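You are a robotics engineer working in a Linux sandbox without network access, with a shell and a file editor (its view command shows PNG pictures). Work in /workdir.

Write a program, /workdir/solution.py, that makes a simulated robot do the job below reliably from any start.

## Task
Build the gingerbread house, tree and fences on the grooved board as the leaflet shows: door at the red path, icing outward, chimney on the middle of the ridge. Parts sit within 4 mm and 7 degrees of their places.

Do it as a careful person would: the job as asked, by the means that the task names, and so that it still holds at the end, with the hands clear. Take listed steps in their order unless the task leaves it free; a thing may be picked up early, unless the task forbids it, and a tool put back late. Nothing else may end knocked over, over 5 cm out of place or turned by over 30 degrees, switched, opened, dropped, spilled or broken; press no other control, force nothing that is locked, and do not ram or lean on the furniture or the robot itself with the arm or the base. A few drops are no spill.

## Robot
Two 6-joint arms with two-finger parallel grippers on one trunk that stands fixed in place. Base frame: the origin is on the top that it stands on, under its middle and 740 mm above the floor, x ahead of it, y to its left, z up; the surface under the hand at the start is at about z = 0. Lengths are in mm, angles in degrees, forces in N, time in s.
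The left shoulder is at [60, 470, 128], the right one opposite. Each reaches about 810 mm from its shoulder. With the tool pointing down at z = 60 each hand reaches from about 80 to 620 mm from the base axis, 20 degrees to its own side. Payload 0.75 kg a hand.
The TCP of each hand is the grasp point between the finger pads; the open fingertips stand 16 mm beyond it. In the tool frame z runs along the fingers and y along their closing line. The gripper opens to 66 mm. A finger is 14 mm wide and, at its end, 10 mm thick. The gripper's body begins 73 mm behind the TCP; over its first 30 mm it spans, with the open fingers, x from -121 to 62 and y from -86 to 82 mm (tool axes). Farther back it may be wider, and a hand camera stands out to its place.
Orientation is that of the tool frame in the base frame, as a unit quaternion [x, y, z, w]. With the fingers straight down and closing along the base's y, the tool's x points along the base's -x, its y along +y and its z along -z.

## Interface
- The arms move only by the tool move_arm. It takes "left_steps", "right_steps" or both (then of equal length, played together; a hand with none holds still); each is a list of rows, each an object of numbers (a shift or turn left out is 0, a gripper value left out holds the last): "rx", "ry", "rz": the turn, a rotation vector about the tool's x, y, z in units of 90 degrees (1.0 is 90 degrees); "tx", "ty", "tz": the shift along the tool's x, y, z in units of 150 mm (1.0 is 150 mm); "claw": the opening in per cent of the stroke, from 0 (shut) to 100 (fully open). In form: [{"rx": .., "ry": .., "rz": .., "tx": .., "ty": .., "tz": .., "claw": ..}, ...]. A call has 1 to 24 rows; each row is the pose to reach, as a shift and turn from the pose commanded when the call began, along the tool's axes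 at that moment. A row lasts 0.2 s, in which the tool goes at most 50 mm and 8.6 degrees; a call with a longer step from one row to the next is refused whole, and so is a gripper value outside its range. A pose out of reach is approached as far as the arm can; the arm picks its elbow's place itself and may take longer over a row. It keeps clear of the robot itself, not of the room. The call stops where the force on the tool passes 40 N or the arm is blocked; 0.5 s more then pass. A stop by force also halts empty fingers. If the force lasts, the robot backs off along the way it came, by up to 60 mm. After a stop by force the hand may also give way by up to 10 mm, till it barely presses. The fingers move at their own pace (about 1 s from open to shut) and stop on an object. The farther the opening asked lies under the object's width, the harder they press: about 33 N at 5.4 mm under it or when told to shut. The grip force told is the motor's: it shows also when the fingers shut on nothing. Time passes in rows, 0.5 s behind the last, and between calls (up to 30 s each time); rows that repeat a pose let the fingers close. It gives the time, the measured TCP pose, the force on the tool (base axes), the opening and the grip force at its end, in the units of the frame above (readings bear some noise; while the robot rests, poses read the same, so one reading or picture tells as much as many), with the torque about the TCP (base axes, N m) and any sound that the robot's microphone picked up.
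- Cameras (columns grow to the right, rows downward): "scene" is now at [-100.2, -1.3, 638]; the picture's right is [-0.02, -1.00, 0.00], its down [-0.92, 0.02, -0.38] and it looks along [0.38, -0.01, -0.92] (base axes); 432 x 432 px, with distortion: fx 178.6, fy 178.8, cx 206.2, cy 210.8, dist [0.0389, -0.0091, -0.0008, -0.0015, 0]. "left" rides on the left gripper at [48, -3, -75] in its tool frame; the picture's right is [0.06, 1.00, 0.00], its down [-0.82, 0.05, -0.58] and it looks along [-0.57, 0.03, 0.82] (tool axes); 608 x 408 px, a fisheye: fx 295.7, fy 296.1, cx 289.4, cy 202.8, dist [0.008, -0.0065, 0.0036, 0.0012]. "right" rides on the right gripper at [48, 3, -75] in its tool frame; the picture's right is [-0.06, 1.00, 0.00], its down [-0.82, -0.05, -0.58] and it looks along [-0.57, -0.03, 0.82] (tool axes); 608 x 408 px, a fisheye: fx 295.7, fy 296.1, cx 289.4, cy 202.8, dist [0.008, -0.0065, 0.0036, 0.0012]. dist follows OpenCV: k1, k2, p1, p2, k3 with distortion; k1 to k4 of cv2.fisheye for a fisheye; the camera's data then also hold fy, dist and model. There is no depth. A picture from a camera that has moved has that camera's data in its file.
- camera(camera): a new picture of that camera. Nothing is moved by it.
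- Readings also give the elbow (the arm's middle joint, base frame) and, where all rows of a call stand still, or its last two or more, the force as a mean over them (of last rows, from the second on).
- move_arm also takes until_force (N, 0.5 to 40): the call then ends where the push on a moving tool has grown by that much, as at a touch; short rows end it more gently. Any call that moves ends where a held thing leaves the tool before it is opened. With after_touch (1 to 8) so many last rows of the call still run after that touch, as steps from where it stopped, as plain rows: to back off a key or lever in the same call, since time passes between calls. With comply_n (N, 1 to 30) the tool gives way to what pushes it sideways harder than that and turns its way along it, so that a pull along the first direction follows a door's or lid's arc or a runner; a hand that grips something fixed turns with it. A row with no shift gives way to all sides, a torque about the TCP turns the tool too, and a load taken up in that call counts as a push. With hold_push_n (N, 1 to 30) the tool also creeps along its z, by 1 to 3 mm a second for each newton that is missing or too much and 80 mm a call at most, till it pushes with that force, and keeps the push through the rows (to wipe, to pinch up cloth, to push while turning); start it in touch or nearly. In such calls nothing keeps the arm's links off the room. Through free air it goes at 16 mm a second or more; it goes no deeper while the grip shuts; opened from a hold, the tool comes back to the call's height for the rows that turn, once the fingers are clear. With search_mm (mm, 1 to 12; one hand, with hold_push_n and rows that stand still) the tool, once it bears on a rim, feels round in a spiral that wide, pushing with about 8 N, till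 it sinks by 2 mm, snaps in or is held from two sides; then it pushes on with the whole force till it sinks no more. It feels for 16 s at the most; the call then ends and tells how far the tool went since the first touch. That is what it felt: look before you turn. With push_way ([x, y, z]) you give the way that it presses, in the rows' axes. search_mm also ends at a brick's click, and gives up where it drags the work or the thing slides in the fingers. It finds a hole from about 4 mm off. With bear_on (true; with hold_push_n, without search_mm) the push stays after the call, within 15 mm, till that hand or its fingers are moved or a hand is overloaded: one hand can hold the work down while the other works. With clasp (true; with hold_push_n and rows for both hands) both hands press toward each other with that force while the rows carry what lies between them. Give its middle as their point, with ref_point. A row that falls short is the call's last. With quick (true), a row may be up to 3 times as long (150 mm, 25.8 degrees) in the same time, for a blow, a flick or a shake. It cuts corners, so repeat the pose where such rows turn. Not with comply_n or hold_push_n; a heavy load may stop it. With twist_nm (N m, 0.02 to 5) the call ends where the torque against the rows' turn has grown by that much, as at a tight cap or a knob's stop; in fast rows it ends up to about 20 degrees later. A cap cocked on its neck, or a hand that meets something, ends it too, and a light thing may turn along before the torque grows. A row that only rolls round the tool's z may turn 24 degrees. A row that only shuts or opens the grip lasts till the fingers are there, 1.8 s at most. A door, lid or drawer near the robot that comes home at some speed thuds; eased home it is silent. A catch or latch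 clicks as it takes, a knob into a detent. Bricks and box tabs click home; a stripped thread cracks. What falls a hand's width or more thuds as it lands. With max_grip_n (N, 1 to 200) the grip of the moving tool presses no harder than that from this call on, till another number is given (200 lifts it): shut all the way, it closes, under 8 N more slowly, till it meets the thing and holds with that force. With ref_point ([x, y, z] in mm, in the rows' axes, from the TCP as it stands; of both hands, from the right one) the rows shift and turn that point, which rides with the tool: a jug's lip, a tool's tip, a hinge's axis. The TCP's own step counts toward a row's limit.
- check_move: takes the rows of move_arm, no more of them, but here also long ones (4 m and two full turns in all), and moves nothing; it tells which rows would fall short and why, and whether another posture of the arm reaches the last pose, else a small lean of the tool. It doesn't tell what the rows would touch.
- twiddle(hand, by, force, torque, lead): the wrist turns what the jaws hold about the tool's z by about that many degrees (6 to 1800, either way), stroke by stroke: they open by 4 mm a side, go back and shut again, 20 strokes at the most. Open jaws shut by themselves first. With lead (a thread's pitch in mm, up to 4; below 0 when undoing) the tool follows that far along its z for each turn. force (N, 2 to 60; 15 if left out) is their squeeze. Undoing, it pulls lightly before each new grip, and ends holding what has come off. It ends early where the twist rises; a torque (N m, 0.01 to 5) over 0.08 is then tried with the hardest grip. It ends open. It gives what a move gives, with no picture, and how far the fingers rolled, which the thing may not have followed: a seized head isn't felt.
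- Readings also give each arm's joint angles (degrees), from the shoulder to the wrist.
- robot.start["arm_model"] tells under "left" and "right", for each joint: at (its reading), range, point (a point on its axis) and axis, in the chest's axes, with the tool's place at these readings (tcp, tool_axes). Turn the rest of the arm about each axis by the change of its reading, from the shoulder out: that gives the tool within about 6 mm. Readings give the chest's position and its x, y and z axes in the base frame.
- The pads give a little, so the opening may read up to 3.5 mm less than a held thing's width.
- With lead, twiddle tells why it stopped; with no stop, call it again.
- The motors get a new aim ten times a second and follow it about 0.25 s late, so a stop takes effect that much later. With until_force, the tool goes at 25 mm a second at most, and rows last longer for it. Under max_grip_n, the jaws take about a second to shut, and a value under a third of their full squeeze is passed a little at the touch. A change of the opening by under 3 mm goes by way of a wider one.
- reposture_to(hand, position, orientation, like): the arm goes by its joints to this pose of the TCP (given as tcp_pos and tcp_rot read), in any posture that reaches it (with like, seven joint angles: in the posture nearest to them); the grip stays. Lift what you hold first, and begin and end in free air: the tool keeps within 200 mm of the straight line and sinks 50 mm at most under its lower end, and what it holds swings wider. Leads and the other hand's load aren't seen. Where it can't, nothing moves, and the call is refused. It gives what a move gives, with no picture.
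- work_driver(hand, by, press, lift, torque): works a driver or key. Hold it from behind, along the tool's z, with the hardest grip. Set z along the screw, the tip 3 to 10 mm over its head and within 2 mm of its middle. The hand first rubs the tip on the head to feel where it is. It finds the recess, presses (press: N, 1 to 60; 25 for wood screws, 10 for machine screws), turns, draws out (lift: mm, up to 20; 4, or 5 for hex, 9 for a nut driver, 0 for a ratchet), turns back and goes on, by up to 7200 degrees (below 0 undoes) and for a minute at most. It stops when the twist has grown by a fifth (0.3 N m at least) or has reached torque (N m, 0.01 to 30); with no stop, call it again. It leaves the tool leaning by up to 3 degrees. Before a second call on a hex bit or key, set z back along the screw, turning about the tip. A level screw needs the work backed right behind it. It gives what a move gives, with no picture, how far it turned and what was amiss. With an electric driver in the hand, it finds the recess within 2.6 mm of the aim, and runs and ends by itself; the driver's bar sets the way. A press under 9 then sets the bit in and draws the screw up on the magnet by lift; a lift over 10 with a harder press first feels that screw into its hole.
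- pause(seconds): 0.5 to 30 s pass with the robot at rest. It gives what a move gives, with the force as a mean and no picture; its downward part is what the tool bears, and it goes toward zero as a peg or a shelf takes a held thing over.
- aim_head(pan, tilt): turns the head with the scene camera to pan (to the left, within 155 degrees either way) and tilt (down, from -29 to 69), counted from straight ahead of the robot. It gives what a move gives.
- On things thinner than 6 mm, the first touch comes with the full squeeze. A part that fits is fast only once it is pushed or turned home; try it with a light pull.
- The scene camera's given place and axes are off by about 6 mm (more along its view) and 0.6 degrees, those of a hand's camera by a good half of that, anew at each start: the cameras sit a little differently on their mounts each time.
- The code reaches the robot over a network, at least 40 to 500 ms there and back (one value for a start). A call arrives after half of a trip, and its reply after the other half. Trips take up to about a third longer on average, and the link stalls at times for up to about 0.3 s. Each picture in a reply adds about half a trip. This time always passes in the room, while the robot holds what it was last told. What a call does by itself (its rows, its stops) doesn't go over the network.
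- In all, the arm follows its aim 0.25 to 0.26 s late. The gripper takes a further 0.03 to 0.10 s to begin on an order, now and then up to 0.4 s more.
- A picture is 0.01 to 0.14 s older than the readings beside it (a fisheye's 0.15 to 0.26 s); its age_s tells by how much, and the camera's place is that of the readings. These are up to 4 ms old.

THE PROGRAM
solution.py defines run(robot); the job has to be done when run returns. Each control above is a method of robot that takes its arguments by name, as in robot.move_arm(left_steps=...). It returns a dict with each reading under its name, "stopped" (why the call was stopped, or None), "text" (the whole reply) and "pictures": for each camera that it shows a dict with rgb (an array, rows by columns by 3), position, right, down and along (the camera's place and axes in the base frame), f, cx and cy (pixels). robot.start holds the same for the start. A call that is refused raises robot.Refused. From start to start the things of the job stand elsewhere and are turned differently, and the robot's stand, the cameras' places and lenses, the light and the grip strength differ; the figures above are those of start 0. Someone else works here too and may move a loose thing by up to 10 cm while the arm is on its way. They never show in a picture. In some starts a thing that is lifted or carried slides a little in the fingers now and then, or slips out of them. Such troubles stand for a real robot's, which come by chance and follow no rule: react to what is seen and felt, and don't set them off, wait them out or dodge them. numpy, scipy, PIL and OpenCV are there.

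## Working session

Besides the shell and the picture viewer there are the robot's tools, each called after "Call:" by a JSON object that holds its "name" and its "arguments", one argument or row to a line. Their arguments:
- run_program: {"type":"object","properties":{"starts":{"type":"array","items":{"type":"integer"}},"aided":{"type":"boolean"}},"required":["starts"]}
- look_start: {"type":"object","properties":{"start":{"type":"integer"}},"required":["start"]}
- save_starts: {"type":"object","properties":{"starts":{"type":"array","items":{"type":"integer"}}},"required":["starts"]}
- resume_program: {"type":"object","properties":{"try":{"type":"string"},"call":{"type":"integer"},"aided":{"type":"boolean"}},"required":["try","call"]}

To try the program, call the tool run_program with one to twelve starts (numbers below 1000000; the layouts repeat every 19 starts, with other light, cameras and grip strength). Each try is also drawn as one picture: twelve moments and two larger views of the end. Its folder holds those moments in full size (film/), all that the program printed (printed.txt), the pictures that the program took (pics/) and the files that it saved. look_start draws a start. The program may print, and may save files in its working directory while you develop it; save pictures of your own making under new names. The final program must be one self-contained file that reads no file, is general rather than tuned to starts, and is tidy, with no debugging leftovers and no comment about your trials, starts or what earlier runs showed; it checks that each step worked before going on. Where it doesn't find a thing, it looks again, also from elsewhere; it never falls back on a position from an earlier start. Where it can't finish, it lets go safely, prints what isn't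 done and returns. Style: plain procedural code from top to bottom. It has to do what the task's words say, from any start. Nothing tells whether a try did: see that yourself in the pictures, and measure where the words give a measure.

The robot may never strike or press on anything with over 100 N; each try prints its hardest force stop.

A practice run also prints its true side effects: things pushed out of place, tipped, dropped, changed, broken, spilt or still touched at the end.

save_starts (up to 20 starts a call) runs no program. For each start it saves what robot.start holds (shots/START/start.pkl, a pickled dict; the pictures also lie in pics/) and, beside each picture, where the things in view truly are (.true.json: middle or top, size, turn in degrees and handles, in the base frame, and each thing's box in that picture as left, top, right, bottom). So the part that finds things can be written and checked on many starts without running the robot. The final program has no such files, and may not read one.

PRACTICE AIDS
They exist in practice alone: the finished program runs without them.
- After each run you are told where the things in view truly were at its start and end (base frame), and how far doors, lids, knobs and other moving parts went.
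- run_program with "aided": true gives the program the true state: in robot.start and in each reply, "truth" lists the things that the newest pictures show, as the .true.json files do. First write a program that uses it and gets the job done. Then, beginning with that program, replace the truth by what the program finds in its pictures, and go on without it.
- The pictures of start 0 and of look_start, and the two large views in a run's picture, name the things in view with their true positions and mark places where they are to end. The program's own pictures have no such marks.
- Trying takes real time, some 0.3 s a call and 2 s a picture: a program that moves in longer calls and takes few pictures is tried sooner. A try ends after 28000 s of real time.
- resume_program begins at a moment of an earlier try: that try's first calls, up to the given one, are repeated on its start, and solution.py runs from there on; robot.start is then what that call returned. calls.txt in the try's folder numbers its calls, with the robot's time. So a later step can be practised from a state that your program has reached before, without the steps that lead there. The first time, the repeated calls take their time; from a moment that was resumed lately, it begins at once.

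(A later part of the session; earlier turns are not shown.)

```bash
cd /workdir && cat src/d_arms.py src/e_motion.py src/g_kit.py
```

```text
# ---------------------------------------------------------------- arms: kinematics and calibration

HANDS = ("left", "right")
JOINTS = [0, 1, 3, 4, 5, 6]
UPPER_ARM, FOREARM, HAND_LENGTH = np.array([59.55, 0, 300]), 300.0, 199.8
JOINT_RANGE = np.array([(-45, -45, 17, -125, 12, -171), (120, 67, 155, 125, 121, 171)], float)
DOWN = turn(y=180)
# How far the readings may be off: joint zeros, joints' give per N m of weight, the camera's mount.
ERROR_SIGMA = np.array([1.5] * 6 + [0.02, 0.1, 0.2, 1.0, 1.0, 0.02] + [2.5] * 3 + [0.4] * 3)
ARMS = {}


def chain(arm, q):
    """The tool's pose at joint angles q, and a point on each joint's axis and its direction."""
    R, p, points, axes = np.eye(3), arm["shoulder"], [], []
    links = ((0, 0, 0), UPPER_ARM, (0, 0, FOREARM * 2 / 3), (0, 0, FOREARM / 3), (0, 0, 100), (0, 0, HAND_LENGTH - 100))
    for axis, angle, link in zip(arm["axes"], np.radians(q), links):
        points.append(p)
        axes.append(R @ axis)
        R = R @ cv2.Rodrigues(axis * angle)[0]
        p = p + R @ link
    return pose(p, R), np.array(points), np.array(axes)


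def solve(arm, T):
    """The joint angles for a tool pose, or for many; a pose out of reach gives an elbow out of range."""
    T, upper, offset = np.asarray(T), np.linalg.norm(UPPER_ARM), np.arctan2(UPPER_ARM[0], UPPER_ARM[2])
    x, y, z = (T[..., :3, 3] - HAND_LENGTH * T[..., :3, 2] - arm["shoulder"]).T
    cosine = (x * x + y * y + z * z - upper ** 2 - FOREARM ** 2) / (2 * upper * FOREARM)
    fold = np.where(cosine < 1, np.arccos(cosine.clip(-1, 1)), -1)
    swing = np.arctan2(y, x)
    lean = np.arctan2(np.hypot(x, y), z) - np.arctan2(FOREARM * np.sin(fold), upper + FOREARM * np.cos(fold))
    M = Rotation.from_euler("ZY", np.stack([swing, lean + fold], -1)).inv().as_matrix() @ T[..., :3, :3]
    wrist = (np.arctan2(M[..., 1, 2], M[..., 0, 2]), np.arccos(M[..., 2, 2].clip(-1, 1)),
             np.arctan2(M[..., 2, 1], -M[..., 2, 0]))
    return np.degrees(np.stack([swing, lean - offset, fold + offset, *wrist], -1)) * arm["axes"].sum(1)


def jacobian(T, points, axes):
    return np.r_[np.radians(cross(axes, T[:3, 3] - points)).T, axes.T]


def weight_torques(arm, q):
    T, points, axes = chain(arm, q)
    middles = np.vstack([(points[1:5] + points[2:6]) / 2, apply(T, (-10, 0, -100))])
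    weights = np.outer((0.8, 0.8, 0.4, 0.3, 0.7), (0, 0, -0.00981))
    return np.array([axes[i] @ cross(middles[max(i - 1, 0):] - points[i], weights[max(i - 1, 0):]).sum(0)
                     for i in range(6)])


def bend(arm, q):
    """By how much the joints truly stand off their readings."""
    return arm["errors"][:6] + arm["errors"][6:12] * weight_torques(arm, q)


def true_tool(arm, q=None):
    q = arm["q"] if q is None else q
    return chain(arm, q + bend(arm, q))[0]


def joints_for(arm, T):
    """The readings at which the tool truly is at T."""
    q = solve(arm, T)
    return q - bend(arm, q - bend(arm, q))


def camera_mount(arm):
    return arm["mount"] @ twist(arm["errors"][12:])


def read_joints(arm, reply):
    """The joint readings, refined by the finer reading of the tool's position."""
    q = np.array(reply[arm["hand"] + "_joint angles"], float)[JOINTS]
    T, points, axes = chain(arm, q)
    J = jacobian(T, points, axes)[:3]
    return q + J.T @ np.linalg.solve(J @ J.T + 9 * np.eye(3), reply[arm["hand"] + "_tcp_pos"] - T[:3, 3])


def leeway(q):
    """By how many degrees joint angles lie within their ranges; the stretched elbow counts less."""
    return np.minimum((q - JOINT_RANGE[0]) * (1, 1, 0.4, 1, 0.5, 1), JOINT_RANGE[1] - q).min(-1)


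def make_arm(robot, hand):
    start, side = robot.start, 1 if hand == "left" else -1
    given, chest = start["arm_model"][hand], frame(start["chest position"], start["chest axes"])
    roll, pitch = (0, 0, -side), (0, 1, 0)
    return dict(robot=robot, hand=hand, side=side, other=HANDS[hand == "left"], errors=np.zeros(18), sightings=[],
                shut=False, shoulder=apply(chest, given["point"][1]),
                axes=np.array([roll, pitch, pitch, roll, pitch, roll], float),
                mount=inv(chest @ frame(given["tcp"], given["tool_axes"])) @ camera_pose(start["pictures"][hand]),
                tint=colour_cast(start["pictures"][hand]), lens=start["pictures"][hand])


def adjust(arms, board):
    """Fits the arms' errors and the board's place to all sightings; gives the board's pose and the misfit."""
    def misses(x):
        T, rows = board @ twist((x[0], x[1], 0, 0, 0, x[2])), [x[:3] / 50]
        for arm, errors in zip(arms, x[3:].reshape(-1, 18)):
            arm["errors"] = errors
            rows.append(errors / ERROR_SIGMA)
            rows += [weight @ untwist(inv(true_tool(arm, q) @ camera_mount(arm) @ seen) @ T)
                     for q, seen, weight in arm["sightings"]]
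        return np.concatenate(rows)

    x = least_squares(misses, np.concatenate([np.zeros(3)] + [arm["errors"] for arm in arms]), ftol=1e-3).x
    return board @ twist((x[0], x[1], 0, 0, 0, x[2])), np.sqrt(np.mean(misses(x) ** 2))
# ---------------------------------------------------------------- moving the soft arms

GIVE = np.array([0, 0.118, 0.102, 0.3, 0.3, 0])  # degrees of sag per N m
FRICTION = np.array([0.09, 0.16, 0.03, 0.17, 0.24, 0.11])  # degrees by which a moving joint trails
SCATTER = np.array([0.13, 0.2, 0.25, 0.13, 0.2, 0.17])  # degrees by which it stops off its aim
ROW_KEYS, ROW_UNITS = ("tx", "ty", "tz", "rx", "ry", "rz"), np.array([150, 150, 150, 90, 90, 90])
STROKE = 66.0
WORLD = {}


def slack(arm, q):
    """How far the commands must lie from the readings to bear the arm, and how much more to move a joint."""
    torques = weight_torques(arm, q)
    return -GIVE * torques, FRICTION + 0.06 * abs(torques)


def take_readings(reply, hands):
    for hand in hands:
        ARMS[hand].update(q=read_joints(ARMS[hand], reply), opening=reply[hand + "_gripper_width"])
        WORLD[hand] = node(true_tool(ARMS[hand]))


def rest_posture(arm):
    return solve(arm, shift(270, arm["side"] * 400, 320) @ DOWN)


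def take_control(arm):
    """Moves the hand a little to a stated pose, so that the commanded pose is known."""
    q = arm["q"] + 2 * unit(rest_posture(arm) - arm["q"])
    T = chain(arm, q)[0]
    take_readings(arm["robot"].reposture_to(hand=arm["hand"], position=T[:3, 3].tolist(), like=np.insert(q, 2, 0).tolist(),
                                            orientation=Rotation.from_matrix(T[:3, :3]).as_quat().tolist()), [arm["hand"]])
    arm["command"] = q


def rows_between(arm, a, b):
    """Joint commands that lead from a to b in steps that a row can take."""
    distance, angle = gap(chain(arm, a)[0], chain(arm, b)[0])
    if distance < 46 and angle < 8:
        return [b]
    return rows_between(arm, a, (a + b) / 2) + rows_between(arm, (a + b) / 2, b)


def send(arm, commands, opening=None):
    """Plays joint commands as rows."""
    steps = [q for a, b in zip([arm["command"], *commands], commands) for q in rows_between(arm, a, b)]
    claw = {} if opening is None else {"claw": float(np.clip(100 * opening / STROKE, 0, 100))}
    arm["shut"] = arm["shut"] if opening is None else opening == 0
    for first in range(0, len(steps), 24):
        back, batch = inv(chain(arm, arm["command"])[0]), steps[first:first + 24]
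        rows = [dict(zip(ROW_KEYS, (untwist(back @ chain(arm, q)[0]) / ROW_UNITS).tolist()), **claw) for q in batch]
        reply = arm["robot"].move_arm(**{arm["hand"] + "_steps": rows})
        take_readings(reply, [arm["hand"]])
        arm["command"] = batch[-1]
        if reply["stopped"] or "out of reach" in reply["text"]:
            arm["command"] = arm["q"] + (0 if reply["stopped"] else slack(arm, arm["q"])[0])
            raise Trouble(f"the {arm['hand']} arm was stopped: {reply['stopped'] or 'out of reach'}")


def set_opening(arm, opening):
    send(arm, [arm["command"]], opening)


def follow(arm, path):
    """Leads the readings along joint angles, one for each row, making up for sag and friction."""
    path = np.vstack([arm["q"], *path])
    ways = np.sign(np.diff(path, axis=0)) * (np.ptp(path, axis=0) > 0.1)
    commands = [q + sag + way * friction for q, way in zip(path[1:], ways) for sag, friction in [slack(arm, q)]]
    send(arm, commands + commands[-1:])


def eased(rows):
    """Shares of a way that would take so many rows at full speed, with a soft start and end."""
    count = int(np.ceil(min(rows + 3, np.sqrt(12 * rows) + (rows > 3) * rows)))
    middles = np.arange(max(count, 2)) + 0.5
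    speeds = np.minimum(np.minimum(middles, middles[::-1]), 3)
    return np.cumsum(speeds) / speeds.sum()


def glide(arm, q):
    """Goes to joint angles on a line in joint space."""
    start, poses = arm["q"], [chain(arm, p)[0] for p in np.linspace(arm["q"], q, 5)]
    rows = max(4 * np.max([np.divide(gap(A, B), (38, 7)) for A, B in zip(poses, poses[1:])]), abs(q - start).max() / 8)
    ends = np.linspace(start, q, 2 + int(rows / 19))
    for a, b in zip(ends, ends[1:]):
        follow(arm, [a + (b - a) * u for u in eased(rows / (len(ends) - 1))])


def reach_for(arm, T):
    q = joints_for(arm, T)
    if leeway(q) < 0:
        raise Trouble(f"a pose is out of the {arm['hand']} arm's reach")
    return q


def slide(arm, T, speed=12):
    """Goes straight to a tool pose, by so many mm a row."""
    start = true_tool(arm)
    way = untwist(inv(start) @ T)
    rows = max(length(way[:3]) / speed, length(way[3:]) / 4)
    follow(arm, [reach_for(arm, start @ twist(way * u)) for u in eased(rows)])


def shoulder_step(arm, q, point, drop):
    """The turn of the shoulder alone that lowers a point of the tool by so much."""
    T, pivots, axes = chain(arm, q)
    return np.eye(6)[1] * drop / -np.radians(cross(axes[1], apply(T, point) - pivots[1])[2])


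def step_joints(arm, step):
    """Turns some joints a little, and leaves the others held by their friction."""
    if leeway(arm["q"] + step) < -1:
        raise Trouble(f"a pose is out of the {arm['hand']} arm's reach")
    (sag, friction), way = slack(arm, arm["q"]), np.sign(step)
    strain = arm["command"] - arm["q"] - sag
    pull = np.where(way == 0, strain.clip(-0.7 * friction, 0.7 * friction),
                    way * (way * strain).clip(friction, friction + 0.5))
    send(arm, [arm["q"] + sag + pull + step * u for u in (0.3, 0.75, 1)])


def aim_error(arm, T, points):
    """How points of the tool must shift for it to be at T, and how the joints shift them; both are weighted.

    An error along the arc on which the shoulder lowers the tool counts less.
    """
    now, pivots, axes = chain(arm, arm["q"] + bend(arm, arm["q"]))
    points = np.vstack([points, (0, 0, -100), (0, 50, -100)])
    at, shares = apply(now, points), np.r_[np.ones(len(points) - 2), 0.15, 0.15][:, None]
    arc = cross(axes[1], at[0] - pivots[1])
    weights = np.array([(1, 0, 0), (0, 1, 0), (*(-arc[:2] / arc[2]).clip(-0.5, 0.5), 0.45)])
    J = np.radians(cross(axes[:, None], at[None] - pivots[:, None])) @ weights * shares
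    return ((apply(T, points) - at) @ weights * shares).ravel(), J.reshape(6, -1).T


def nudge(arm, T, points):
    """A small step toward a tool pose, by those joints alone that bring the points nearer than they scatter."""
    error, J = aim_error(arm, T, points)
    choices = []
    for used in itertools.product((0, 1), repeat=6):
        A = J * used
        step = np.linalg.solve(A.T @ A + 0.5 * np.eye(6), A.T @ error)
        choices.append((((error - A @ step) ** 2).sum() + 0.5 * (step ** 2).sum() + ((A * SCATTER) ** 2).sum() / 2, step))
    step_joints(arm, min(choices[1:], key=lambda choice: choice[0])[1])


def rock(arm):
    """Pushes the tool to and fro by the waist and then the wrist, which frees a part that binds."""
    base = arm["command"]
    send(arm, [base + np.eye(6)[joint] * angle * share for joint, angle in ((0, 1.0), (4, 0.9))
               for share in (1, 1, -1, -1, 0.5, 0)] + [base])


def settle(arm, T, points, tolerance, most=9):
    """Brings points of the tool to where they lie with the tool at T; tells how far off they stay."""
    for tries in range(most, -1, -1):
        error = length(aim_error(arm, T, points)[0].reshape(-1, 3)).max()
        if error < tolerance * (1 if tries > 3 else 1.4) or not tries:
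            return error
        if error > 6:
            slide(arm, T)
        else:
            nudge(arm, T, points)
# ---------------------------------------------------------------- the kit

# How far a pose may be off what is believed, along and about its own axes.
LOOSE_SIGMA = np.array([3, 3, 1.5, 0.4, 0.4, 1.5])
UNCALIBRATED_SIGMA = np.array([15, 15, 15, 5, 5, 7.5])
SEATED_SIGMA = np.array([0.8, 0.4, 0.4, 1.2, 0.3, 0.3])
SETTLING_SIGMA = np.array([1.5, 1.5, 1.5, 2, 1.5, 1.5])
GRIP_SIGMA = np.array([3, 0.6, 3, 1, 4, 0.7])
KNOB_SIGMA = np.array([2, 1, 2, 3, 4, 3])
MEASURED_GRIP_SIGMA = np.array([0.8, 0.6, 0.8, 1, 0.9, 0.7])
HAND_SIGMA = np.array([2, 2, 2, 0.4, 0.4, 0.4])
# Where to start a fit anew if a part may have slid in the fingers, a thing been shoved or a hand strayed.
SLIDES = ((0, 0, 0, 0, 10, 0), (0, 0, 9, 0, 0, 0), (9, 0, 0, 0, 0, 0), (0, 0, 0, 0, 22, 0))
SHOVES = ((11, 0, 0, 0, 0, 0), (0, 11, 0, 0, 0, 0))
STRAYS = ((0, 4, 0, 0, 0, 0), (0, 8, 0, 0, 0, 0))
HOUSE = shift(-40, 25, -14)
ROOF = shift(0, -60.4, 63.5) @ turn(x=SLOPE - 90) @ shift(y=-THICK / 2)
GABLES, WALLS, ROOFS = ("door gable", "window gable"), ("first wall", "second wall"), ("first roof", "second roof")
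# How a part goes in: the height over its place at which it is clear of all, the heights at which it has to hit
# slots, the parts that guide it, and how far toward its back it is aimed.
INTO_GROOVE = (34, (14,), (), 0)
INTO_GABLES = (96, (71, 41.5), GABLES, 0.6)
INTO_TREE = (78, (56.2,), ("lower tree",), 0)
LAID_ON = (36, (0,), GABLES, 0)
CAUGHT = 38  # lower than this over its place, a part is held by the slots of those that guide it
# In the leaflet's order: the model, the rack and the place in it, the place on the board, and what comes on top.
Part = collections.namedtuple("Part", "model rack slot goal cover clear entries guides bias")
PARTS = {name: Part(*row) for name, *row in (
    ("door gable", "door gable", "wall rack", (0, 28, -12), HOUSE @ shift(y=-45), WALLS, *INTO_GROOVE),
    ("window gable", "window gable", "wall rack", (0, 84, -12), HOUSE @ turn(z=180) @ shift(y=-45), WALLS, *INTO_GROOVE),
    ("first wall", "wall", "wall rack", (0, -28, -12), HOUSE @ turn(z=-90) @ shift(0, -42, 14), ROOFS, *INTO_GABLES),
    ("second wall", "wall", "wall rack", (0, -84, -12), HOUSE @ turn(z=90) @ shift(0, -42, 14), ROOFS, *INTO_GABLES),
    ("first roof", "roof", "roof rack", (-28, 26, -12), HOUSE @ turn(z=-90) @ ROOF, ("chimney",), *LAID_ON),
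    ("second roof", "roof", "roof rack", (-28, 88, -12), HOUSE @ turn(z=90) @ ROOF, ("chimney",), *LAID_ON),
    ("chimney", "chimney", None, None, HOUSE @ shift(z=129.4), (), *LAID_ON),
    ("lower tree", "lower tree", "roof rack", (-50, -34, -12), shift(93, 35, -14), ("upper tree",), *INTO_GROOVE),
    ("upper tree", "upper tree", "roof rack", (50, -34, -8), shift(93, 35) @ turn(z=90), (), *INTO_TREE),
    ("first fence", "fence", "roof rack", (-50, -84, -12), shift(-100, -76, -14), (), *INTO_GROOVE),
    ("second fence", "fence", "roof rack", (50, -84, -12), shift(20, -76, -14), (), *INTO_GROOVE))}
RACKS = ("roof rack", "wall rack")
SAME_BOTH_WAYS = ("chimney", "upper tree")
# How the things that stand on the table may lie, and the colour by which they are sought.
LOOSE = {
    "board": ([shift(z=20)], "red"),
    "roof rack": ([shift(z=18)], "wood"),
    "wall rack": ([shift(z=18)], "wood"),
    "leaflet": ([np.eye(4)], "plain"),
    "heap": ([np.eye(4)], "cloth"),
    "chimney": ([np.eye(4), shift(z=10.8) @ turn(x=88.8), shift(z=18) @ turn(y=88.8)], "ginger"),
}


def goals_of(name):
    return [PARTS[name].goal @ flip for flip in FLIPS[:1 + (name in SAME_BOTH_WAYS)]]
```

```bash
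cd /workdir && cat src/f_planning.py
```

```text
# ---------------------------------------------------------------- planning: room, ways and viewpoints

ROOM = np.array([(-150, -610, 0), (660, 610, 900)], float)
LINK_RADIUS, ARM_GAP = 45.0, 9.0
BODY_POINTS = np.vstack([surface_points(prism(rectangle(a[0], b[0], a[1], b[1]), a[2], b[2], "white"), 9)
                         for a, b in BODY])
BODY_CORNERS = np.vstack([corners(box) for box in BODY])
# The camera's mast and the arms' feet, as balls, with the gap that the robot keeps round them.
FIXTURES = np.vstack([np.linspace((0, 0, 20, 55), (0, 0, 0, 55), 3), np.linspace((0, 0, 0, 40), (-225, 0, 660, 40), 90),
                      *(np.linspace((60, y, -10, 115), (60, y, 128, 83), 8) for y in (470, -470))])
DICE = dict(source=np.random.default_rng(0), spread=0.0)


def whim(count):
    """Random extra costs, so that what is tried after a trouble differs from what has failed."""
    return DICE["spread"] * DICE["source"].random(count)


def held_by(hand):
    return [name for name, n in WORLD.items() if n["shape"] and hand in lineage(WORLD, name)]


@functools.cache
def hand_points(opening):
    return np.vstack([BODY_POINTS, *finger_boxes(opening)])


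def arm_cloud(arm, q, opening):
    """An arm as balls: rows of x, y, z and radius."""
    T, pivots, _ = chain(arm, q + bend(arm, q))
    hand = apply(T, hand_points(round(opening)))
    links = np.vstack([np.linspace(pivots[a], pivots[b], 12) for a, b in ((1, 2), (2, 4))])
    return np.vstack([np.c_[hand, np.full(len(hand), 3.0)], np.c_[links, np.full(len(links), LINK_RADIUS)]])


def doubt(name):
    return WORLD[lineage(WORLD, name)[-1]].get("doubt", 0)


def thing_cloud(without=()):
    """The things as balls; what is known only roughly is made larger."""
    return np.vstack([FIXTURES] + [np.insert(apply(placed_at(WORLD, name), n["shape"]["points"]), 3, doubt(name), 1)
                                   for name, n in WORLD.items() if n["shape"] and name not in without])


def surroundings(arm):
    other = ARMS[arm["other"]]
    balls = arm_cloud(other, other["q"], other["opening"]) + (0, 0, 0, ARM_GAP)
    return np.vstack([thing_cloud(held_by(arm["hand"])), balls])


def hand_room(T, opening, cloud):
    """The gap between a hand at T and the balls of the cloud, the table and the room's bounds."""
    near = cloud[length(cloud[:, :3] - apply(T, (-20, 0, -90))) < 200 + cloud[:, 3]]
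    tips = corners(((-6.5, -opening / 2 - 8, 16), (6.5, opening / 2 + 8, 16)))
    outer = apply(T, np.vstack([BODY_CORNERS, tips]))
    return min((hand_distance(apply(inv(T), near[:, :3]), opening) - near[:, 3]).min(initial=65),
               (outer - ROOM[0]).min(), (ROOM[1] - outer).min())


def link_room(pivots, cloud):
    upper = pivots[2] - pivots[1]
    crook = pivots[2] - UPPER_ARM[0] * unit(cross(cross(upper, pivots[4] - pivots[2]), upper))
    gaps = [pivots[4, 2] - LINK_RADIUS, (np.array([crook, pivots[2]]) - ROOM[0]).min() - 25,
            (ROOM[1] - np.array([crook, pivots[2]])).min() - 25]
    for a, b in ((0.35 * pivots[1] + 0.65 * pivots[2], pivots[2]), (pivots[2], pivots[4])):
        along = ((cloud[:, :3] - a) @ (b - a) / length(b - a) ** 2).clip(0, 1)
        gaps.append((length(cloud[:, :3] - a - along[:, None] * (b - a)) - cloud[:, 3]).min() - LINK_RADIUS)
    return min(gaps)


def arm_room(arm, q, opening, cloud):
    """The gap between the arm, with what it holds, and the cloud."""
    T, pivots, _ = chain(arm, q + bend(arm, q))
    gaps = [hand_room(T, opening, cloud), link_room(pivots, cloud)]
    for name in held_by(arm["hand"]):
        at, box = T @ inv(WORLD[arm["hand"]]["T"]) @ placed_at(WORLD, name), WORLD[name]["shape"]["box"]
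        gaps += [(box_distance(box, apply(inv(at), cloud[:, :3])) - cloud[:, 3]).min(), apply(at, corners(box))[:, 2].min()]
    return min(gaps)


def sweep(arm, a, b):
    """About how far any part of the hand or its load goes between two postures."""
    poses = [chain(arm, q)[0] for q in np.linspace(a, b, 3)]
    return sum(np.dot(gap(A, B), (1, 2.2)) for A, B in zip(poses, poses[1:])) + abs(a - b).max()


def detours(arm, start, goal, at_random):
    """Postures that a way may lead through: back from its ends, over its line, toward the shoulder, and anywhere."""
    for end, back in itertools.product((start, goal), (50, 110)):
        yield joints_for(arm, true_tool(arm, end) @ shift(z=-back))
    for share, rise, pull in itertools.product((0, 0.25, 0.5, 0.75, 1), (0, 30, 70, 120, 180), (0, 70, 160)):
        T = true_tool(arm, start + (goal - start) * share)
        if rise or pull:
            yield joints_for(arm, shift(*pull * unit((arm["shoulder"] - T[:3, 3]) * (1, 1, 0)) + (0, 0, rise)) @ T)
    for share in np.linspace(0, 1, 60 * at_random):
        yield start + (goal - start) * share + DICE["source"].normal(0, 15, 6)


def find_way(arm, goal, margin):
    """Postures that lead to the goal through free air, or None; near the ends the margin may be as small as there."""
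    cloud, start, opening = surroundings(arm), arm["q"], arm["opening"]
    ends = [(q, min(arm_room(arm, q, opening, cloud), margin) - 2.5) for q in (start, goal)]

    def spare(q):
        need = min([margin] + [room + 0.15 * sweep(arm, q, end) for end, room in ends])
        return arm_room(arm, q, opening, cloud) - need

    def passable(a, b):
        done, total = 0, sweep(arm, a, b) + 1e-6
        while done < total:
            room = spare(a + (b - a) * done / total)
            if room < 0:
                return False
            done += max(7, 1.5 * room)
        return True

    if ends[1][1] < -ARM_GAP:
        return None
    if passable(start, goal):
        return [goal]
    postures = [start, goal] + [q for q in detours(arm, start, goal, margin < 15) if leeway(q) > 0 and spare(q) > 0]
    costs = length((np.array(postures)[:, None] - postures) * (1, 1, 1, 0.7, 0.7, 0.3)) + 15
    costs[0, 1], checked = 0, set()
    for _ in range(400):
        before, way = dijkstra(costs, indices=0, return_predecessors=True)[1], [1]
        if before[1] < 0:
            break
        while way[0]:
            way.insert(0, before[way[0]])
        for a, b in zip(way, way[1:]):
            if (a, b) not in checked and not passable(postures[a], postures[b]):
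                costs[a, b] = costs[b, a] = 0
                break
            checked.add((a, b))
        else:
            return [postures[i] for i in way[1:]]
    return None


def travel(arm, goal, opening=None):
    """Goes to a posture through free air, with the fingers at their narrower; the other arm makes way if it can."""
    other, margin = ARMS[arm["other"]], 22 if len(arm["sightings"]) > 1 else 50
    if opening and opening < arm["opening"] - 2:
        set_opening(arm, opening)
    way = find_way(arm, goal, margin) or find_way(arm, goal, margin / 2)
    if not way and not held_by(other["hand"]):
        for q in find_way(other, rest_posture(other), 15) or []:
            glide(other, q)
        way = find_way(arm, goal, margin / 2)
    if not way:
        raise Trouble(f"there is no free way for the {arm['hand']} arm")
    for q in way:
        glide(arm, q)
    if opening and opening > arm["opening"] + 2:
        set_opening(arm, opening)


def go_to_rest(arm):
    if abs(arm["q"] - rest_posture(arm)).max() > 8:
        travel(arm, rest_posture(arm))


def arm_boxes(arm, q, opening):
    """The corners of boxes that enclose an arm, in the base frame."""
    T, pivots, _ = chain(arm, q + bend(arm, q))
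    boxes = [apply(T, box) for box in finger_boxes(opening) + [corners(box) for box in BODY]]
    balls = np.vstack([np.linspace(pivots[a], pivots[b], 7) for a, b in ((1, 2), (2, 4))])
    return boxes + [ball + corners(((-36,) * 3, (36,) * 3)) for ball in balls]


# Camera poses around a point: turn, height, distance, roll, and how far the point lies off the picture's middle.
STANDS = np.array(list(itertools.product(range(0, 360, 15), (22, 34, 46, 60, 78, 100), (190, 235, 290, 360),
                                         (-80, -40, 0, 40, 80), (8, 22))), float)
STAND_POSES = np.array([turn(z=a) @ turn(y=-b) @ shift(x=d) @ turn(y=-90) @ turn(z=-90 + r) @ turn(x=-off)
                        for a, b, d, r, off in STANDS])


def blank_view(arm, camera, opening, boxes):
    """What would be hidden in a picture from that place."""
    view = dict(pic=arm["lens"], range=lens_range(arm["lens"]))
    hide_boxes(view, finger_boxes(opening), inv(camera_mount(arm)), 7)
    hide_boxes(view, boxes, inv(camera), 5)
    return view


def viewpoints(arm, nodes, tracked, other, cloud, boxes, cost, count, margin=35):
    """Postures, best first, from which the arm's camera would see the tracked things, each with the error left.

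    cost(postures, stands, cameras) ranks the places; of each direction the best free one is tried.
    """
    name = tracked[0]
    cameras = shift(*apply(placed_at(nodes, name), nodes[name]["shape"]["box"].mean(0))) @ STAND_POSES
    postures = solve(arm, cameras @ inv(camera_mount(arm))) - arm["errors"][:6]
    costs = np.where(leeway(postures) > 4, cost(postures, STANDS, cameras) + 4 * whim(len(STANDS)), np.inf)
    found, tries = [], {}
    for i in np.argsort(costs)[:np.isfinite(costs).sum()]:
        direction = tuple(STANDS[i, :2])
        tries[direction] = tries.get(direction, 0) + 1
        if len(found) < count and tries[direction] < 7 and arm_room(arm, postures[i], STROKE, cloud) > margin:
            tries[direction] = 7
            scene = dict(nodes, eye=node(cameras[i], sigma=None if other == "eye" else HAND_SIGMA))
            error = foreseen_error(scene, blank_view(arm, cameras[i], STROKE, boxes), "eye", tracked, other)
            found.append((error, costs[i], postures[i]))
    return sorted(found, key=lambda item: item[0] + 0.08 * item[1])


# ---------------------------------------------------------------- planning: grasps and hand-overs
# A grasp is the tool's pose in the part's frame, the width that it closes on, and a cost.

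PAD = np.array(list(itertools.product((-5, 0, 5), (0,), (14, 8, 2.5, -4))), float)
FLIPS = (np.eye(4), turn(z=180))
PLAY, LEAST_PLAY, DRAW_BACK = 19.0, 8.0, 38.0


def edge_grasps(shape):
    """Grasps over a plate's edge, leaning in the plate's plane; the best ones hold on if the plate slides down."""
    slab, grasps, depths = shape["prisms"][0], [], np.arange(-110, 60, 2.0)
    middle = shape["points"][:, 2].mean()
    for tilt, across in itertools.product((0, 10, -10, 20, -20, 30, -30, 45, -45, 60, -60, 75, -75, 90, -90, 120, -120),
                                          range(-70, 71, 10)):
        line = shift(z=middle) @ turn(y=tilt) @ DOWN @ shift(x=across)
        pads = apply(line, PAD + np.outer(depths, (0, 0, 1))[:, None]).reshape(-1, 3)[:, [0, 2]]
        cover, *later = (inside_outline(slab, pads + (0, slip)).reshape(len(depths), -1).mean(1) for slip in (0, 10, 18))
        first = np.argmax(cover > 0.7)
        for k in (first, first + 3, first + 7, first + 11):
            if k < len(depths) and cover[k] > 0.7:
                T = line @ shift(z=depths[k])
                cost = 2 * (1 - cover[k]) + abs(apply(T, (0, 0, 8))[0]) / 40 + 2 * sum((1 - c[k]) ** 2 for c in later)
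                grasps += [dict(T=T @ flip, width=THICK, cost=cost) for flip in FLIPS]
    return grasps


def knob_grasps():
    """Grasps of a roof's knob with the fingertips; the hand's camera should face the icing."""
    knob = shift(0, -THICK / 2 - KNOB_HEIGHT / 2 - 3.5, KNOB_AT)
    return [dict(T=knob @ turn(y=roll) @ turn(x=lean) @ turn(z=90) @ DOWN @ FLIPS[flip] @ shift(z=-8),
                 width=2 * KNOB_RADIUS, cost=flip + ((lean - 30) / 25) ** 2 + (roll / 35) ** 2)
            for lean in (20, 25, 30, 35, 45, 60, 75, 90) for roll in (0, 15, -15, 30, -30, 45, -45) for flip in (0, 1)]


def block_grasps():
    """Grasps of the chimney, across its depth or its width."""
    return [dict(T=shift(z=height) @ turn(z=side) @ turn(y=tilt) @ DOWN @ flip @ shift(z=-back), width=width,
                 cost=side / 300 + back / 15 + abs(height - 38) / 20)
            for side, width in ((0, 23.6), (90, 38.0)) for tilt in range(-100, 101, 10) for flip in FLIPS
            for height in (24, 32, 38) for back in (2, 7, 10, 12)]


@functools.cache
def make_grasps(name):
    shape = MODELS[name]
    grasps = block_grasps() if name == "chimney" else edge_grasps(shape)
    if name == "roof":
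        grasps = knob_grasps() + [dict(grasp, cost=grasp["cost"] + 5) for grasp in grasps]
    return grasps


def draw_back(name, T):
    """How far a hand at T, in a part's frame, must draw back for its fingertips to be clear of the part."""
    P = apply(inv(T), WORLD[name]["shape"]["points"])
    return max(DRAW_BACK, FINGER_Z[-1] + 8 - P[abs(P[:, 0]) < 8, 2].min(initial=0))


def grasp_room(T, opening, cloud, need=2.5):
    """The room round a hand at T and drawn back from there; a thinned cloud rules most places out."""
    room = hand_room(T, opening, cloud[::11])
    for back in (0, DRAW_BACK):
        room = min(room, hand_room(T @ shift(z=-back), opening, cloud)) if room > need else room
    return room


def station(name, grasps, T, lift, play):
    """A place where a part is taken or left, with what each grasp costs each arm there in reach."""
    tools, own = T @ np.array([grasp["T"] for grasp in grasps]), apply(T, WORLD[name]["shape"]["points"])
    cloud = np.vstack([thing_cloud([name]), np.c_[own, np.zeros(len(own))]])
    reach, least = {}, np.array([grasp.get("least", 3) for grasp in grasps])
    for hand, arm in ARMS.items():
        spare = np.min([leeway(solve(arm, U) - arm["errors"][:6])
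                        for U in (tools, tools @ shift(z=-DRAW_BACK), shift(z=lift) @ tools)], 0)
        reach[hand] = np.where(spare > least, 2 * np.exp(-spare.clip(0) / 5) + 1.5 * (1 + tools[:, 2, 2]), np.inf)
    return dict(tools=tools, openings=[grasp["width"] + play for grasp in grasps], cloud=cloud, reach=reach, least=least,
                near=cloud[length(cloud[:, :3] - T[:3, 3]) < 330])


def crowding(place, hand, i):
    """What a grasp costs at a station for lack of room."""
    need = 0.8 * place["least"][i]
    room = grasp_room(place["tools"][i], place["openings"][i], place["near"], need)
    if room < need or link_room(chain(ARMS[hand], solve(ARMS[hand], place["tools"][i]))[1], place["cloud"][::3]) < 10:
        return np.inf
    return 3 * np.exp(-room / 4)


def cheapest(hand, costs, places, most):
    """The (cost, number) of the best grasps that suit an arm at all these stations."""
    costs, found = costs + sum(place["reach"][hand] for place in places), []
    for i in np.argsort(costs)[:np.isfinite(costs).sum()]:
        cost, limit = costs[i], found[-1][0] if len(found) == most else np.inf
        for place in places:
            cost += crowding(place, hand, i) if cost < limit else 0
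        if cost < limit:
            found = sorted(found + [(cost, i)])[:most]
    return found


MEETINGS = np.array([shift(x, y, z) @ turn(z=yaw) @ turn(x=lean) @ turn(y=tilt)
                     for x, y, z in itertools.product((230, 310), (-90, 0, 90), (260, 330))
                     for yaw in range(0, 360, 30) for lean in (0, 40, -40) for tilt in range(-90, 91, 15)])


def hands_apart(fixed, moving, back=0):
    """The gap between two hands at the same part, one of them drawn back by so much."""
    points = apply(inv(fixed["T"]) @ moving["T"] @ shift(z=-back), hand_points(round(moving["width"] + PLAY))[::3])
    return min(hand_distance(points, fixed["width"] + play).min() for play in (0, PLAY))


def can_pass(name, given, taken, least):
    """Whether each of two hands can come to a part and leave it while the other holds it."""
    return all(hands_apart(fixed, moving, share * draw_back(name, moving["T"])) > least
               for share in (1, 0.5, 1.4) for fixed, moving in ((given, taken), (taken, given)))


def meeting(name, giver, given, taker, taken):
    """A pose of the part in the air at which one hand can take it from the other, or None."""
    box = WORLD[name]["shape"]["box"]
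    poses, cloud = MEETINGS @ shift(*-box.mean(0)), thing_cloud([name])[::3]
    tools = [poses @ grasp["T"] @ shift(z=-back) for grasp in (given, taken)
             for back in (0, draw_back(name, grasp["T"]) + 8)]
    postures = [solve(arm, T) - arm["errors"][:6] for arm, T in zip((giver, giver, taker, taker), tools)]
    spare = np.min([leeway(q) for q in postures], 0)
    scores = np.where(spare > 5, spare.clip(None, 18) + 15 * poses[:, 2, 2] + 8 * whim(len(poses)), -np.inf)
    for i in np.argsort(-scores)[:min(40, np.isfinite(scores).sum())]:
        pivots = chain(taker, postures[2][i])[1]
        if (all(hand_room(T[i], STROKE, cloud) > 35 for T in tools)
                and (box_distance(box, apply(inv(poses[i]), cloud[:, :3])) - cloud[:, 3]).min() > 35
                and link_room(chain(giver, postures[0][i])[1], cloud) > 30
                and link_room(pivots, np.vstack([cloud, arm_cloud(giver, postures[0][i], STROKE)])) > 30):
            return poses[i]
    return None


def plan_relay(name, grasps, givers, takers, least):
    """The best hand-over from one of the givers to one of the takers, each a (cost, hand, grasp's number, goal)."""
    knuckles = np.array([apply(grasp["T"], (0, 0, -35)) for grasp in grasps])
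    pairs = [(0.3 * a[0] + b[0], length(knuckles[a[2]] - knuckles[b[2]]), a, b)
             for a in givers for b in takers if a[1] != b[1]]
    rated = [(cost + 2 + 6 * np.exp(-apart / 10), a, b)
             for cost, _, a, b in sorted(pairs, key=lambda pair: pair[0] - min(pair[1], 110) / 15)[:1000]
             for apart in [hands_apart(grasps[a[2]], grasps[b[2]])] if apart > least]
    roomy = ((cost, a, b) for cost, a, b in sorted(rated) if can_pass(name, grasps[a[2]], grasps[b[2]], least))
    for cost, (_, giver, i, _), (_, taker, j, _) in itertools.islice(roomy, 15):
        place = meeting(name, ARMS[giver], grasps[i], ARMS[taker], grasps[j])
        if place is not None:
            return [dict(cost=cost, hand=giver, grasp=grasps[i], taken=grasps[j], meeting=place)]
    return []


def plan_carry(name, grasps, goals, lift, holding=None):
    """The hand and grasp that bring a part on: to a goal, or else to a meeting where the other hand takes it.

    `holding` is the hand and the grasp that hold it already, if any.
    """
    grasps = grasps + ([holding[1]] if holding else [])
    costs, least = np.array([grasp["cost"] for grasp in grasps]) + whim(len(grasps)), 6 if holding else 11
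    sources = [] if holding else [station(name, grasps, placed_at(WORLD, name), 30, PLAY)]
    firsts = {holding[0]: np.r_[np.full(len(grasps) - 1, np.inf), 0]} if holding else dict.fromkeys(HANDS, costs)
    targets = list(enumerate(station(name, grasps, goal, lift, LEAST_PLAY) for goal in goals))
    plans = [dict(cost=cost, hand=hand, grasp=grasps[i], goal=k) for hand, first in firsts.items()
             for k, target in targets for cost, i in cheapest(hand, first, [target] + sources, 1)]

    def wanting():
        return not plans or not holding and min(plan["cost"] for plan in plans) > 6

    if wanting():
        givers = [(cost, hand, i, None) for hand, first in firsts.items() for cost, i in cheapest(hand, first, sources, 400)]
        takers = [(cost, hand, j, k) for hand in HANDS for k, target in targets
                  for cost, j in cheapest(hand, costs, [target], 50)]
        plans += plan_relay(name, grasps, givers, takers, least)
        if takers and wanting():  # taken by its side first, a part leaves its top free for the last grasp
            sideways = [(costs[j] + 2.5, hand, j, None) for hand in HANDS for j, grasp in enumerate(grasps)
                        if grasp["T"][2, 2] > -0.1]
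            plans += plan_relay(name, grasps, sorted(givers)[:20], sideways, least)
    if not plans:
        raise Trouble(f"no grasp brings the {name} to its place")
    return min(plans, key=lambda plan: plan["cost"])
```

```bash
cd /workdir && cat src/h_looking.py
```

```text
# ---------------------------------------------------------------- looking

SCENE = {}
NOWHERE = shift(z=-5000)
ROUGH, STALE = 12, 1  # the doubt in a thing's place, in mm, if it was seen only from afar, or before a trouble
SIGHTINGS = 6
SEARCH_SPOTS = ((450, -380), (400, 0), (420, 350), (250, -300), (220, 250), (550, -130), (550, 170))
NEAR_SEARCH, WIDE_SEARCH = (8, 4, 2, 1.5), (15, 8, 4, 2, 1.5)  # pixels, in each round of a fit


def family(name):
    """A thing and all that stands on it."""
    return [other for other, n in WORLD.items() if n["shape"] and name in lineage(WORLD, other)]


def company(name, base):
    """A part and the family of the thing that it stands on or goes to."""
    return [name] + [other for other in family(base) if other != name]


def set_down(name, T, sigma=LOOSE_SIGMA):
    """The nodes that make a thing stand loose at T."""
    spot = shift(*T[:2, 3])
    return {name + " spot": node(spot, sigma=sigma), name: node(inv(spot) @ T, name + " spot", WORLD[name]["shape"])}


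def take_view(source):
    """A new picture of the scene's camera or a hand's, in which the arms are masked out."""
    own = ARMS.get(source)
    view = make_view(SCENE["robot"].camera(camera=source)["pictures"][source], (own or SCENE)["tint"])
    if own:
        WORLD[source + " eye"] = node(camera_mount(own), source)
    for arm in ARMS.values():
        if arm is own:
            hide_boxes(view, finger_boxes(arm["opening"]), inv(camera_mount(arm)), 7)
        else:
            hide_boxes(view, arm_boxes(arm, arm["q"], arm["opening"]), inv(placed_at(WORLD, source + " eye")), 5)
    return {source + " eye": view}


def likely_places(name, views):
    """Where a loose thing may stand, going by the colours in one picture; best first."""
    (eye, view), members = *views.items(), family(name)
    if name not in LOOSE:
        raise Trouble(f"the {name} is lost")
    if name == "leaflet":
        return [T for T, score in [hunt_leaflet(view, placed_at(WORLD, eye))] if score > 0.17]
    pieces = [(WORLD[m]["shape"], inv(placed_at(WORLD, name)) @ placed_at(WORLD, m)) for m in members]
    known = solids({**WORLD, **{m: dict(WORLD[m], shape=None) for m in members}})
    found = hunt(view, placed_at(WORLD, eye), pieces, *LOOSE[name], known)
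    return [T for gain, T in found if gain > max(0.03, found[0][0] / 2)]


def survey(names):
    """Finds things roughly in a picture of the scene's camera; what it does not show to have moved keeps its pose."""
    for arm in ARMS.values():
        go_to_rest(arm)
    views = take_view("scene")
    for name in names:
        places, middle = likely_places(name, views), WORLD[name]["shape"]["box"].mean(0)
        moved = all(length(apply(T, middle) - apply(placed_at(WORLD, name), middle)) > 20 for T in places[:3])
        if places and (moved or doubt(name) == ROUGH):
            WORLD.update(set_down(name, places[0]))
            WORLD[name + " spot"]["doubt"] = ROUGH


def agrees(nodes, tracked, share):
    """Whether that share of the edges was found: of a part that is named first, and of the rest."""
    counts = np.array([(nodes[name]["matched"], nodes[name]["shown"]) for name in tracked])
    return all(group[:, 0].sum() + 8 >= share * group[:, 1].sum() for group in np.split(counts, [tracked[0] in PARTS]))


def best_fit(views, tracked, guesses, reaches, least, enough=0.8):
    """Fits from the present poses and, till enough of the edges bear a fit out, from each guess at some of them."""
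    def matched(nodes):
        return sum(nodes[name]["matched"] for name in tracked)

    for name, n in WORLD.items():
        if name.endswith(" spot"):
            n["T"] = shift(*n["T"][:2, 3]) @ turn(z=heading(n["T"]))
        n["T"] = n.get("home", n["T"])
    best = fit(WORLD, views, tracked, reaches)
    for guess in guesses:
        if agrees(best, tracked, enough) and matched(best) >= least:
            break
        nodes = fit({**WORLD, **guess}, views, tracked, WIDE_SEARCH)
        best = nodes if matched(nodes) > matched(best) + 6 else best
    if not agrees(best, tracked, 0.6) or matched(best) < least:
        raise Unseen(f"the pictures don't show the {tracked[0]} where it should be")
    return best


def jiggled(name, steps):
    """Guesses at a node's pose, each off by one of the steps either way."""
    return [{name: dict(WORLD[name], T=WORLD[name]["T"] @ twist(sign * np.array(step)))}
            for step in steps for sign in (1, -1)]


def observe(arms, tracked, rivals=()):
    """Fits things to new pictures of the hands' cameras. The first hand's pose is taken as it is read.

    Rivals are guesses that are as likely as the present poses.
    """
    first = arms[0]
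    WORLD[first["hand"]], WORLD[first["other"]]["sigma"] = node(true_tool(first)), HAND_SIGMA
    views = {eye: view for arm in arms for eye, view in take_view(arm["hand"]).items()}
    links = {link for name in tracked for link in lineage(WORLD, name)}
    steps = {first["other"]: STRAYS, "grip": SLIDES, **{thing + " spot": SHOVES for thing in LOOSE}}
    guesses = [guess for link in steps if link in links for guess in jiggled(link, steps[link])]
    WORLD.update(best_fit(views, tracked, rivals or [{}] + guesses, NEAR_SEARCH, 0, np.inf if rivals else 0.8))


def move_to_view(arm, choices):
    """Goes to the first viewpoint that there is a way to; tells whether there was one."""
    for _, _, q in choices[:8]:
        if find_way(arm, q, 15):
            travel(arm, q, STROKE)
            return True
    return False


def aim_camera(arm, name, cost, margin=35):
    other = ARMS[arm["other"]]
    if not move_to_view(arm, viewpoints(arm, WORLD, [name], "eye", surroundings(arm),
                                        arm_boxes(other, other["q"], other["opening"]), cost, 8, margin)):
        raise Unseen(f"the {arm['hand']} hand finds no place to look at the {name} from")


def refind(arm, name, sigma):
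    """Fits a loose thing to a new picture of a hand's camera, searching all of the picture if need be."""
    views = take_view(arm["hand"])

    def guesses():
        yield from (set_down(name, T, sigma) for T in likely_places(name, views)[:5])

    WORLD[arm["hand"]], WORLD[name + " spot"]["sigma"] = node(true_tool(arm)), sigma
    nodes = best_fit(views, family(name), guesses(), WIDE_SEARCH, 25, np.inf if name in PARTS else 0.8)
    nodes[name + " spot"].update(sigma=LOOSE_SIGMA, doubt=0)
    return nodes


def sight_board(arm):
    """Looks at the board from a new posture and corrects both arms' errors by it."""
    seen = np.array([q for q, _, _ in arm["sightings"]] or [arm["q"] + 1000])

    def cost(postures, stands, cameras):
        novelty = length((postures[:, None] - seen) * (1, 1, 1, 0.7, 1, 0.4)).min(1).clip(None, 150)
        return np.where((stands[:, 1] > 40) & (stands[:, 2] > 200), -novelty / 8 - stands[:, 1] / 12, np.inf)

    aim_camera(arm, "board", cost, 55)
    nodes = refind(arm, "board", UNCALIBRATED_SIGMA)
    board, spot = placed_at(nodes, "board"), nodes["board spot"]
    to_board = np.kron(np.eye(2), nodes["board"]["T"][:3, :3].T)
    doubt = np.linalg.inv(spot["information"] + 1e-3 * np.eye(6)) + np.diag([0.4] * 3 + [0.1] * 3) ** 2
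    arm["sightings"].append((arm["q"], inv(placed_at(nodes, arm["hand"] + " eye")) @ board @ shift(z=-20),
                             np.linalg.cholesky(np.linalg.inv(to_board @ doubt @ to_board.T)).T))
    foot, misfit = adjust(list(ARMS.values()), shift(*board[:2, 3]) @ turn(z=heading(board)))
    WORLD.update(set_down("board", foot @ shift(z=20)), **{hand: node(true_tool(a)) for hand, a in ARMS.items()})
    if misfit > 2.5:
        for a in ARMS.values():
            a.update(sightings=[], errors=np.zeros(18))
        raise Trouble("the board was moved while it was being measured")


def calibrate():
    """Learns from views of the board how far the arms and the scene's camera are off their readings."""
    for arm in ARMS.values():
        while len(arm["sightings"]) < SIGHTINGS:
            sight_board(arm)
        go_to_rest(arm)
    nodes = {**WORLD, "board spot": dict(WORLD["board spot"], sigma=None),
             "scene eye": dict(WORLD["scene eye"], sigma=3 * HAND_SIGMA)}
    nodes = fit(nodes, take_view("scene"), ["board"], (6, 4, 2, 1.5))
    if agrees(nodes, ["board"], 0.55) and nodes["board"]["matched"] > 25:
        WORLD["scene eye"] = node(nodes["scene eye"]["T"])


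def free_arm_near(name):
    place = placed_at(WORLD, name)[:3, 3]
    return min(ARMS.values(), key=lambda arm: length(arm["shoulder"] - place) + 1000 * len(held_by(arm["hand"])))


def look_closely(name, height):
    arm, nearest = free_arm_near(name), 250 if doubt(name) == ROUGH else 0

    def cost(postures, stands, cameras):
        return np.where(stands[:, 2] > nearest, abs(postures - arm["q"]).max(1) / 20 + abs(stands[:, 1] - height) / 5, np.inf)

    if not holder():
        go_to_rest(ARMS[arm["other"]])
    aim_camera(arm, name, cost)
    WORLD.update(refind(arm, name, 2 * LOOSE_SIGMA if arm["sightings"] else UNCALIBRATED_SIGMA))


def find(name):
    """Fits a loose thing from near by: where it is believed to be, or else wherever a search of the table shows it."""
    def places():
        yield placed_at(WORLD, name)
        survey([name])
        yield placed_at(WORLD, name)
        yield from (shift(*spot) @ LOOSE[name][0][0] for spot in SEARCH_SPOTS)

    for T in places():
        if T[2, 3] > -100:
            known = doubt(name) == STALE
            WORLD.update(set_down(name, T))
            WORLD[name + " spot"]["doubt"] = STALE if known else ROUGH
            try:
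                look_closely(name, 58)
                if gap(T, placed_at(WORLD, name))[0] > 40 or name in PARTS:
                    look_closely(name, 78)
                return
            except Unseen:
                WORLD.update(set_down(name, NOWHERE))
    raise Unseen(f"the {name} is nowhere to be seen")
```

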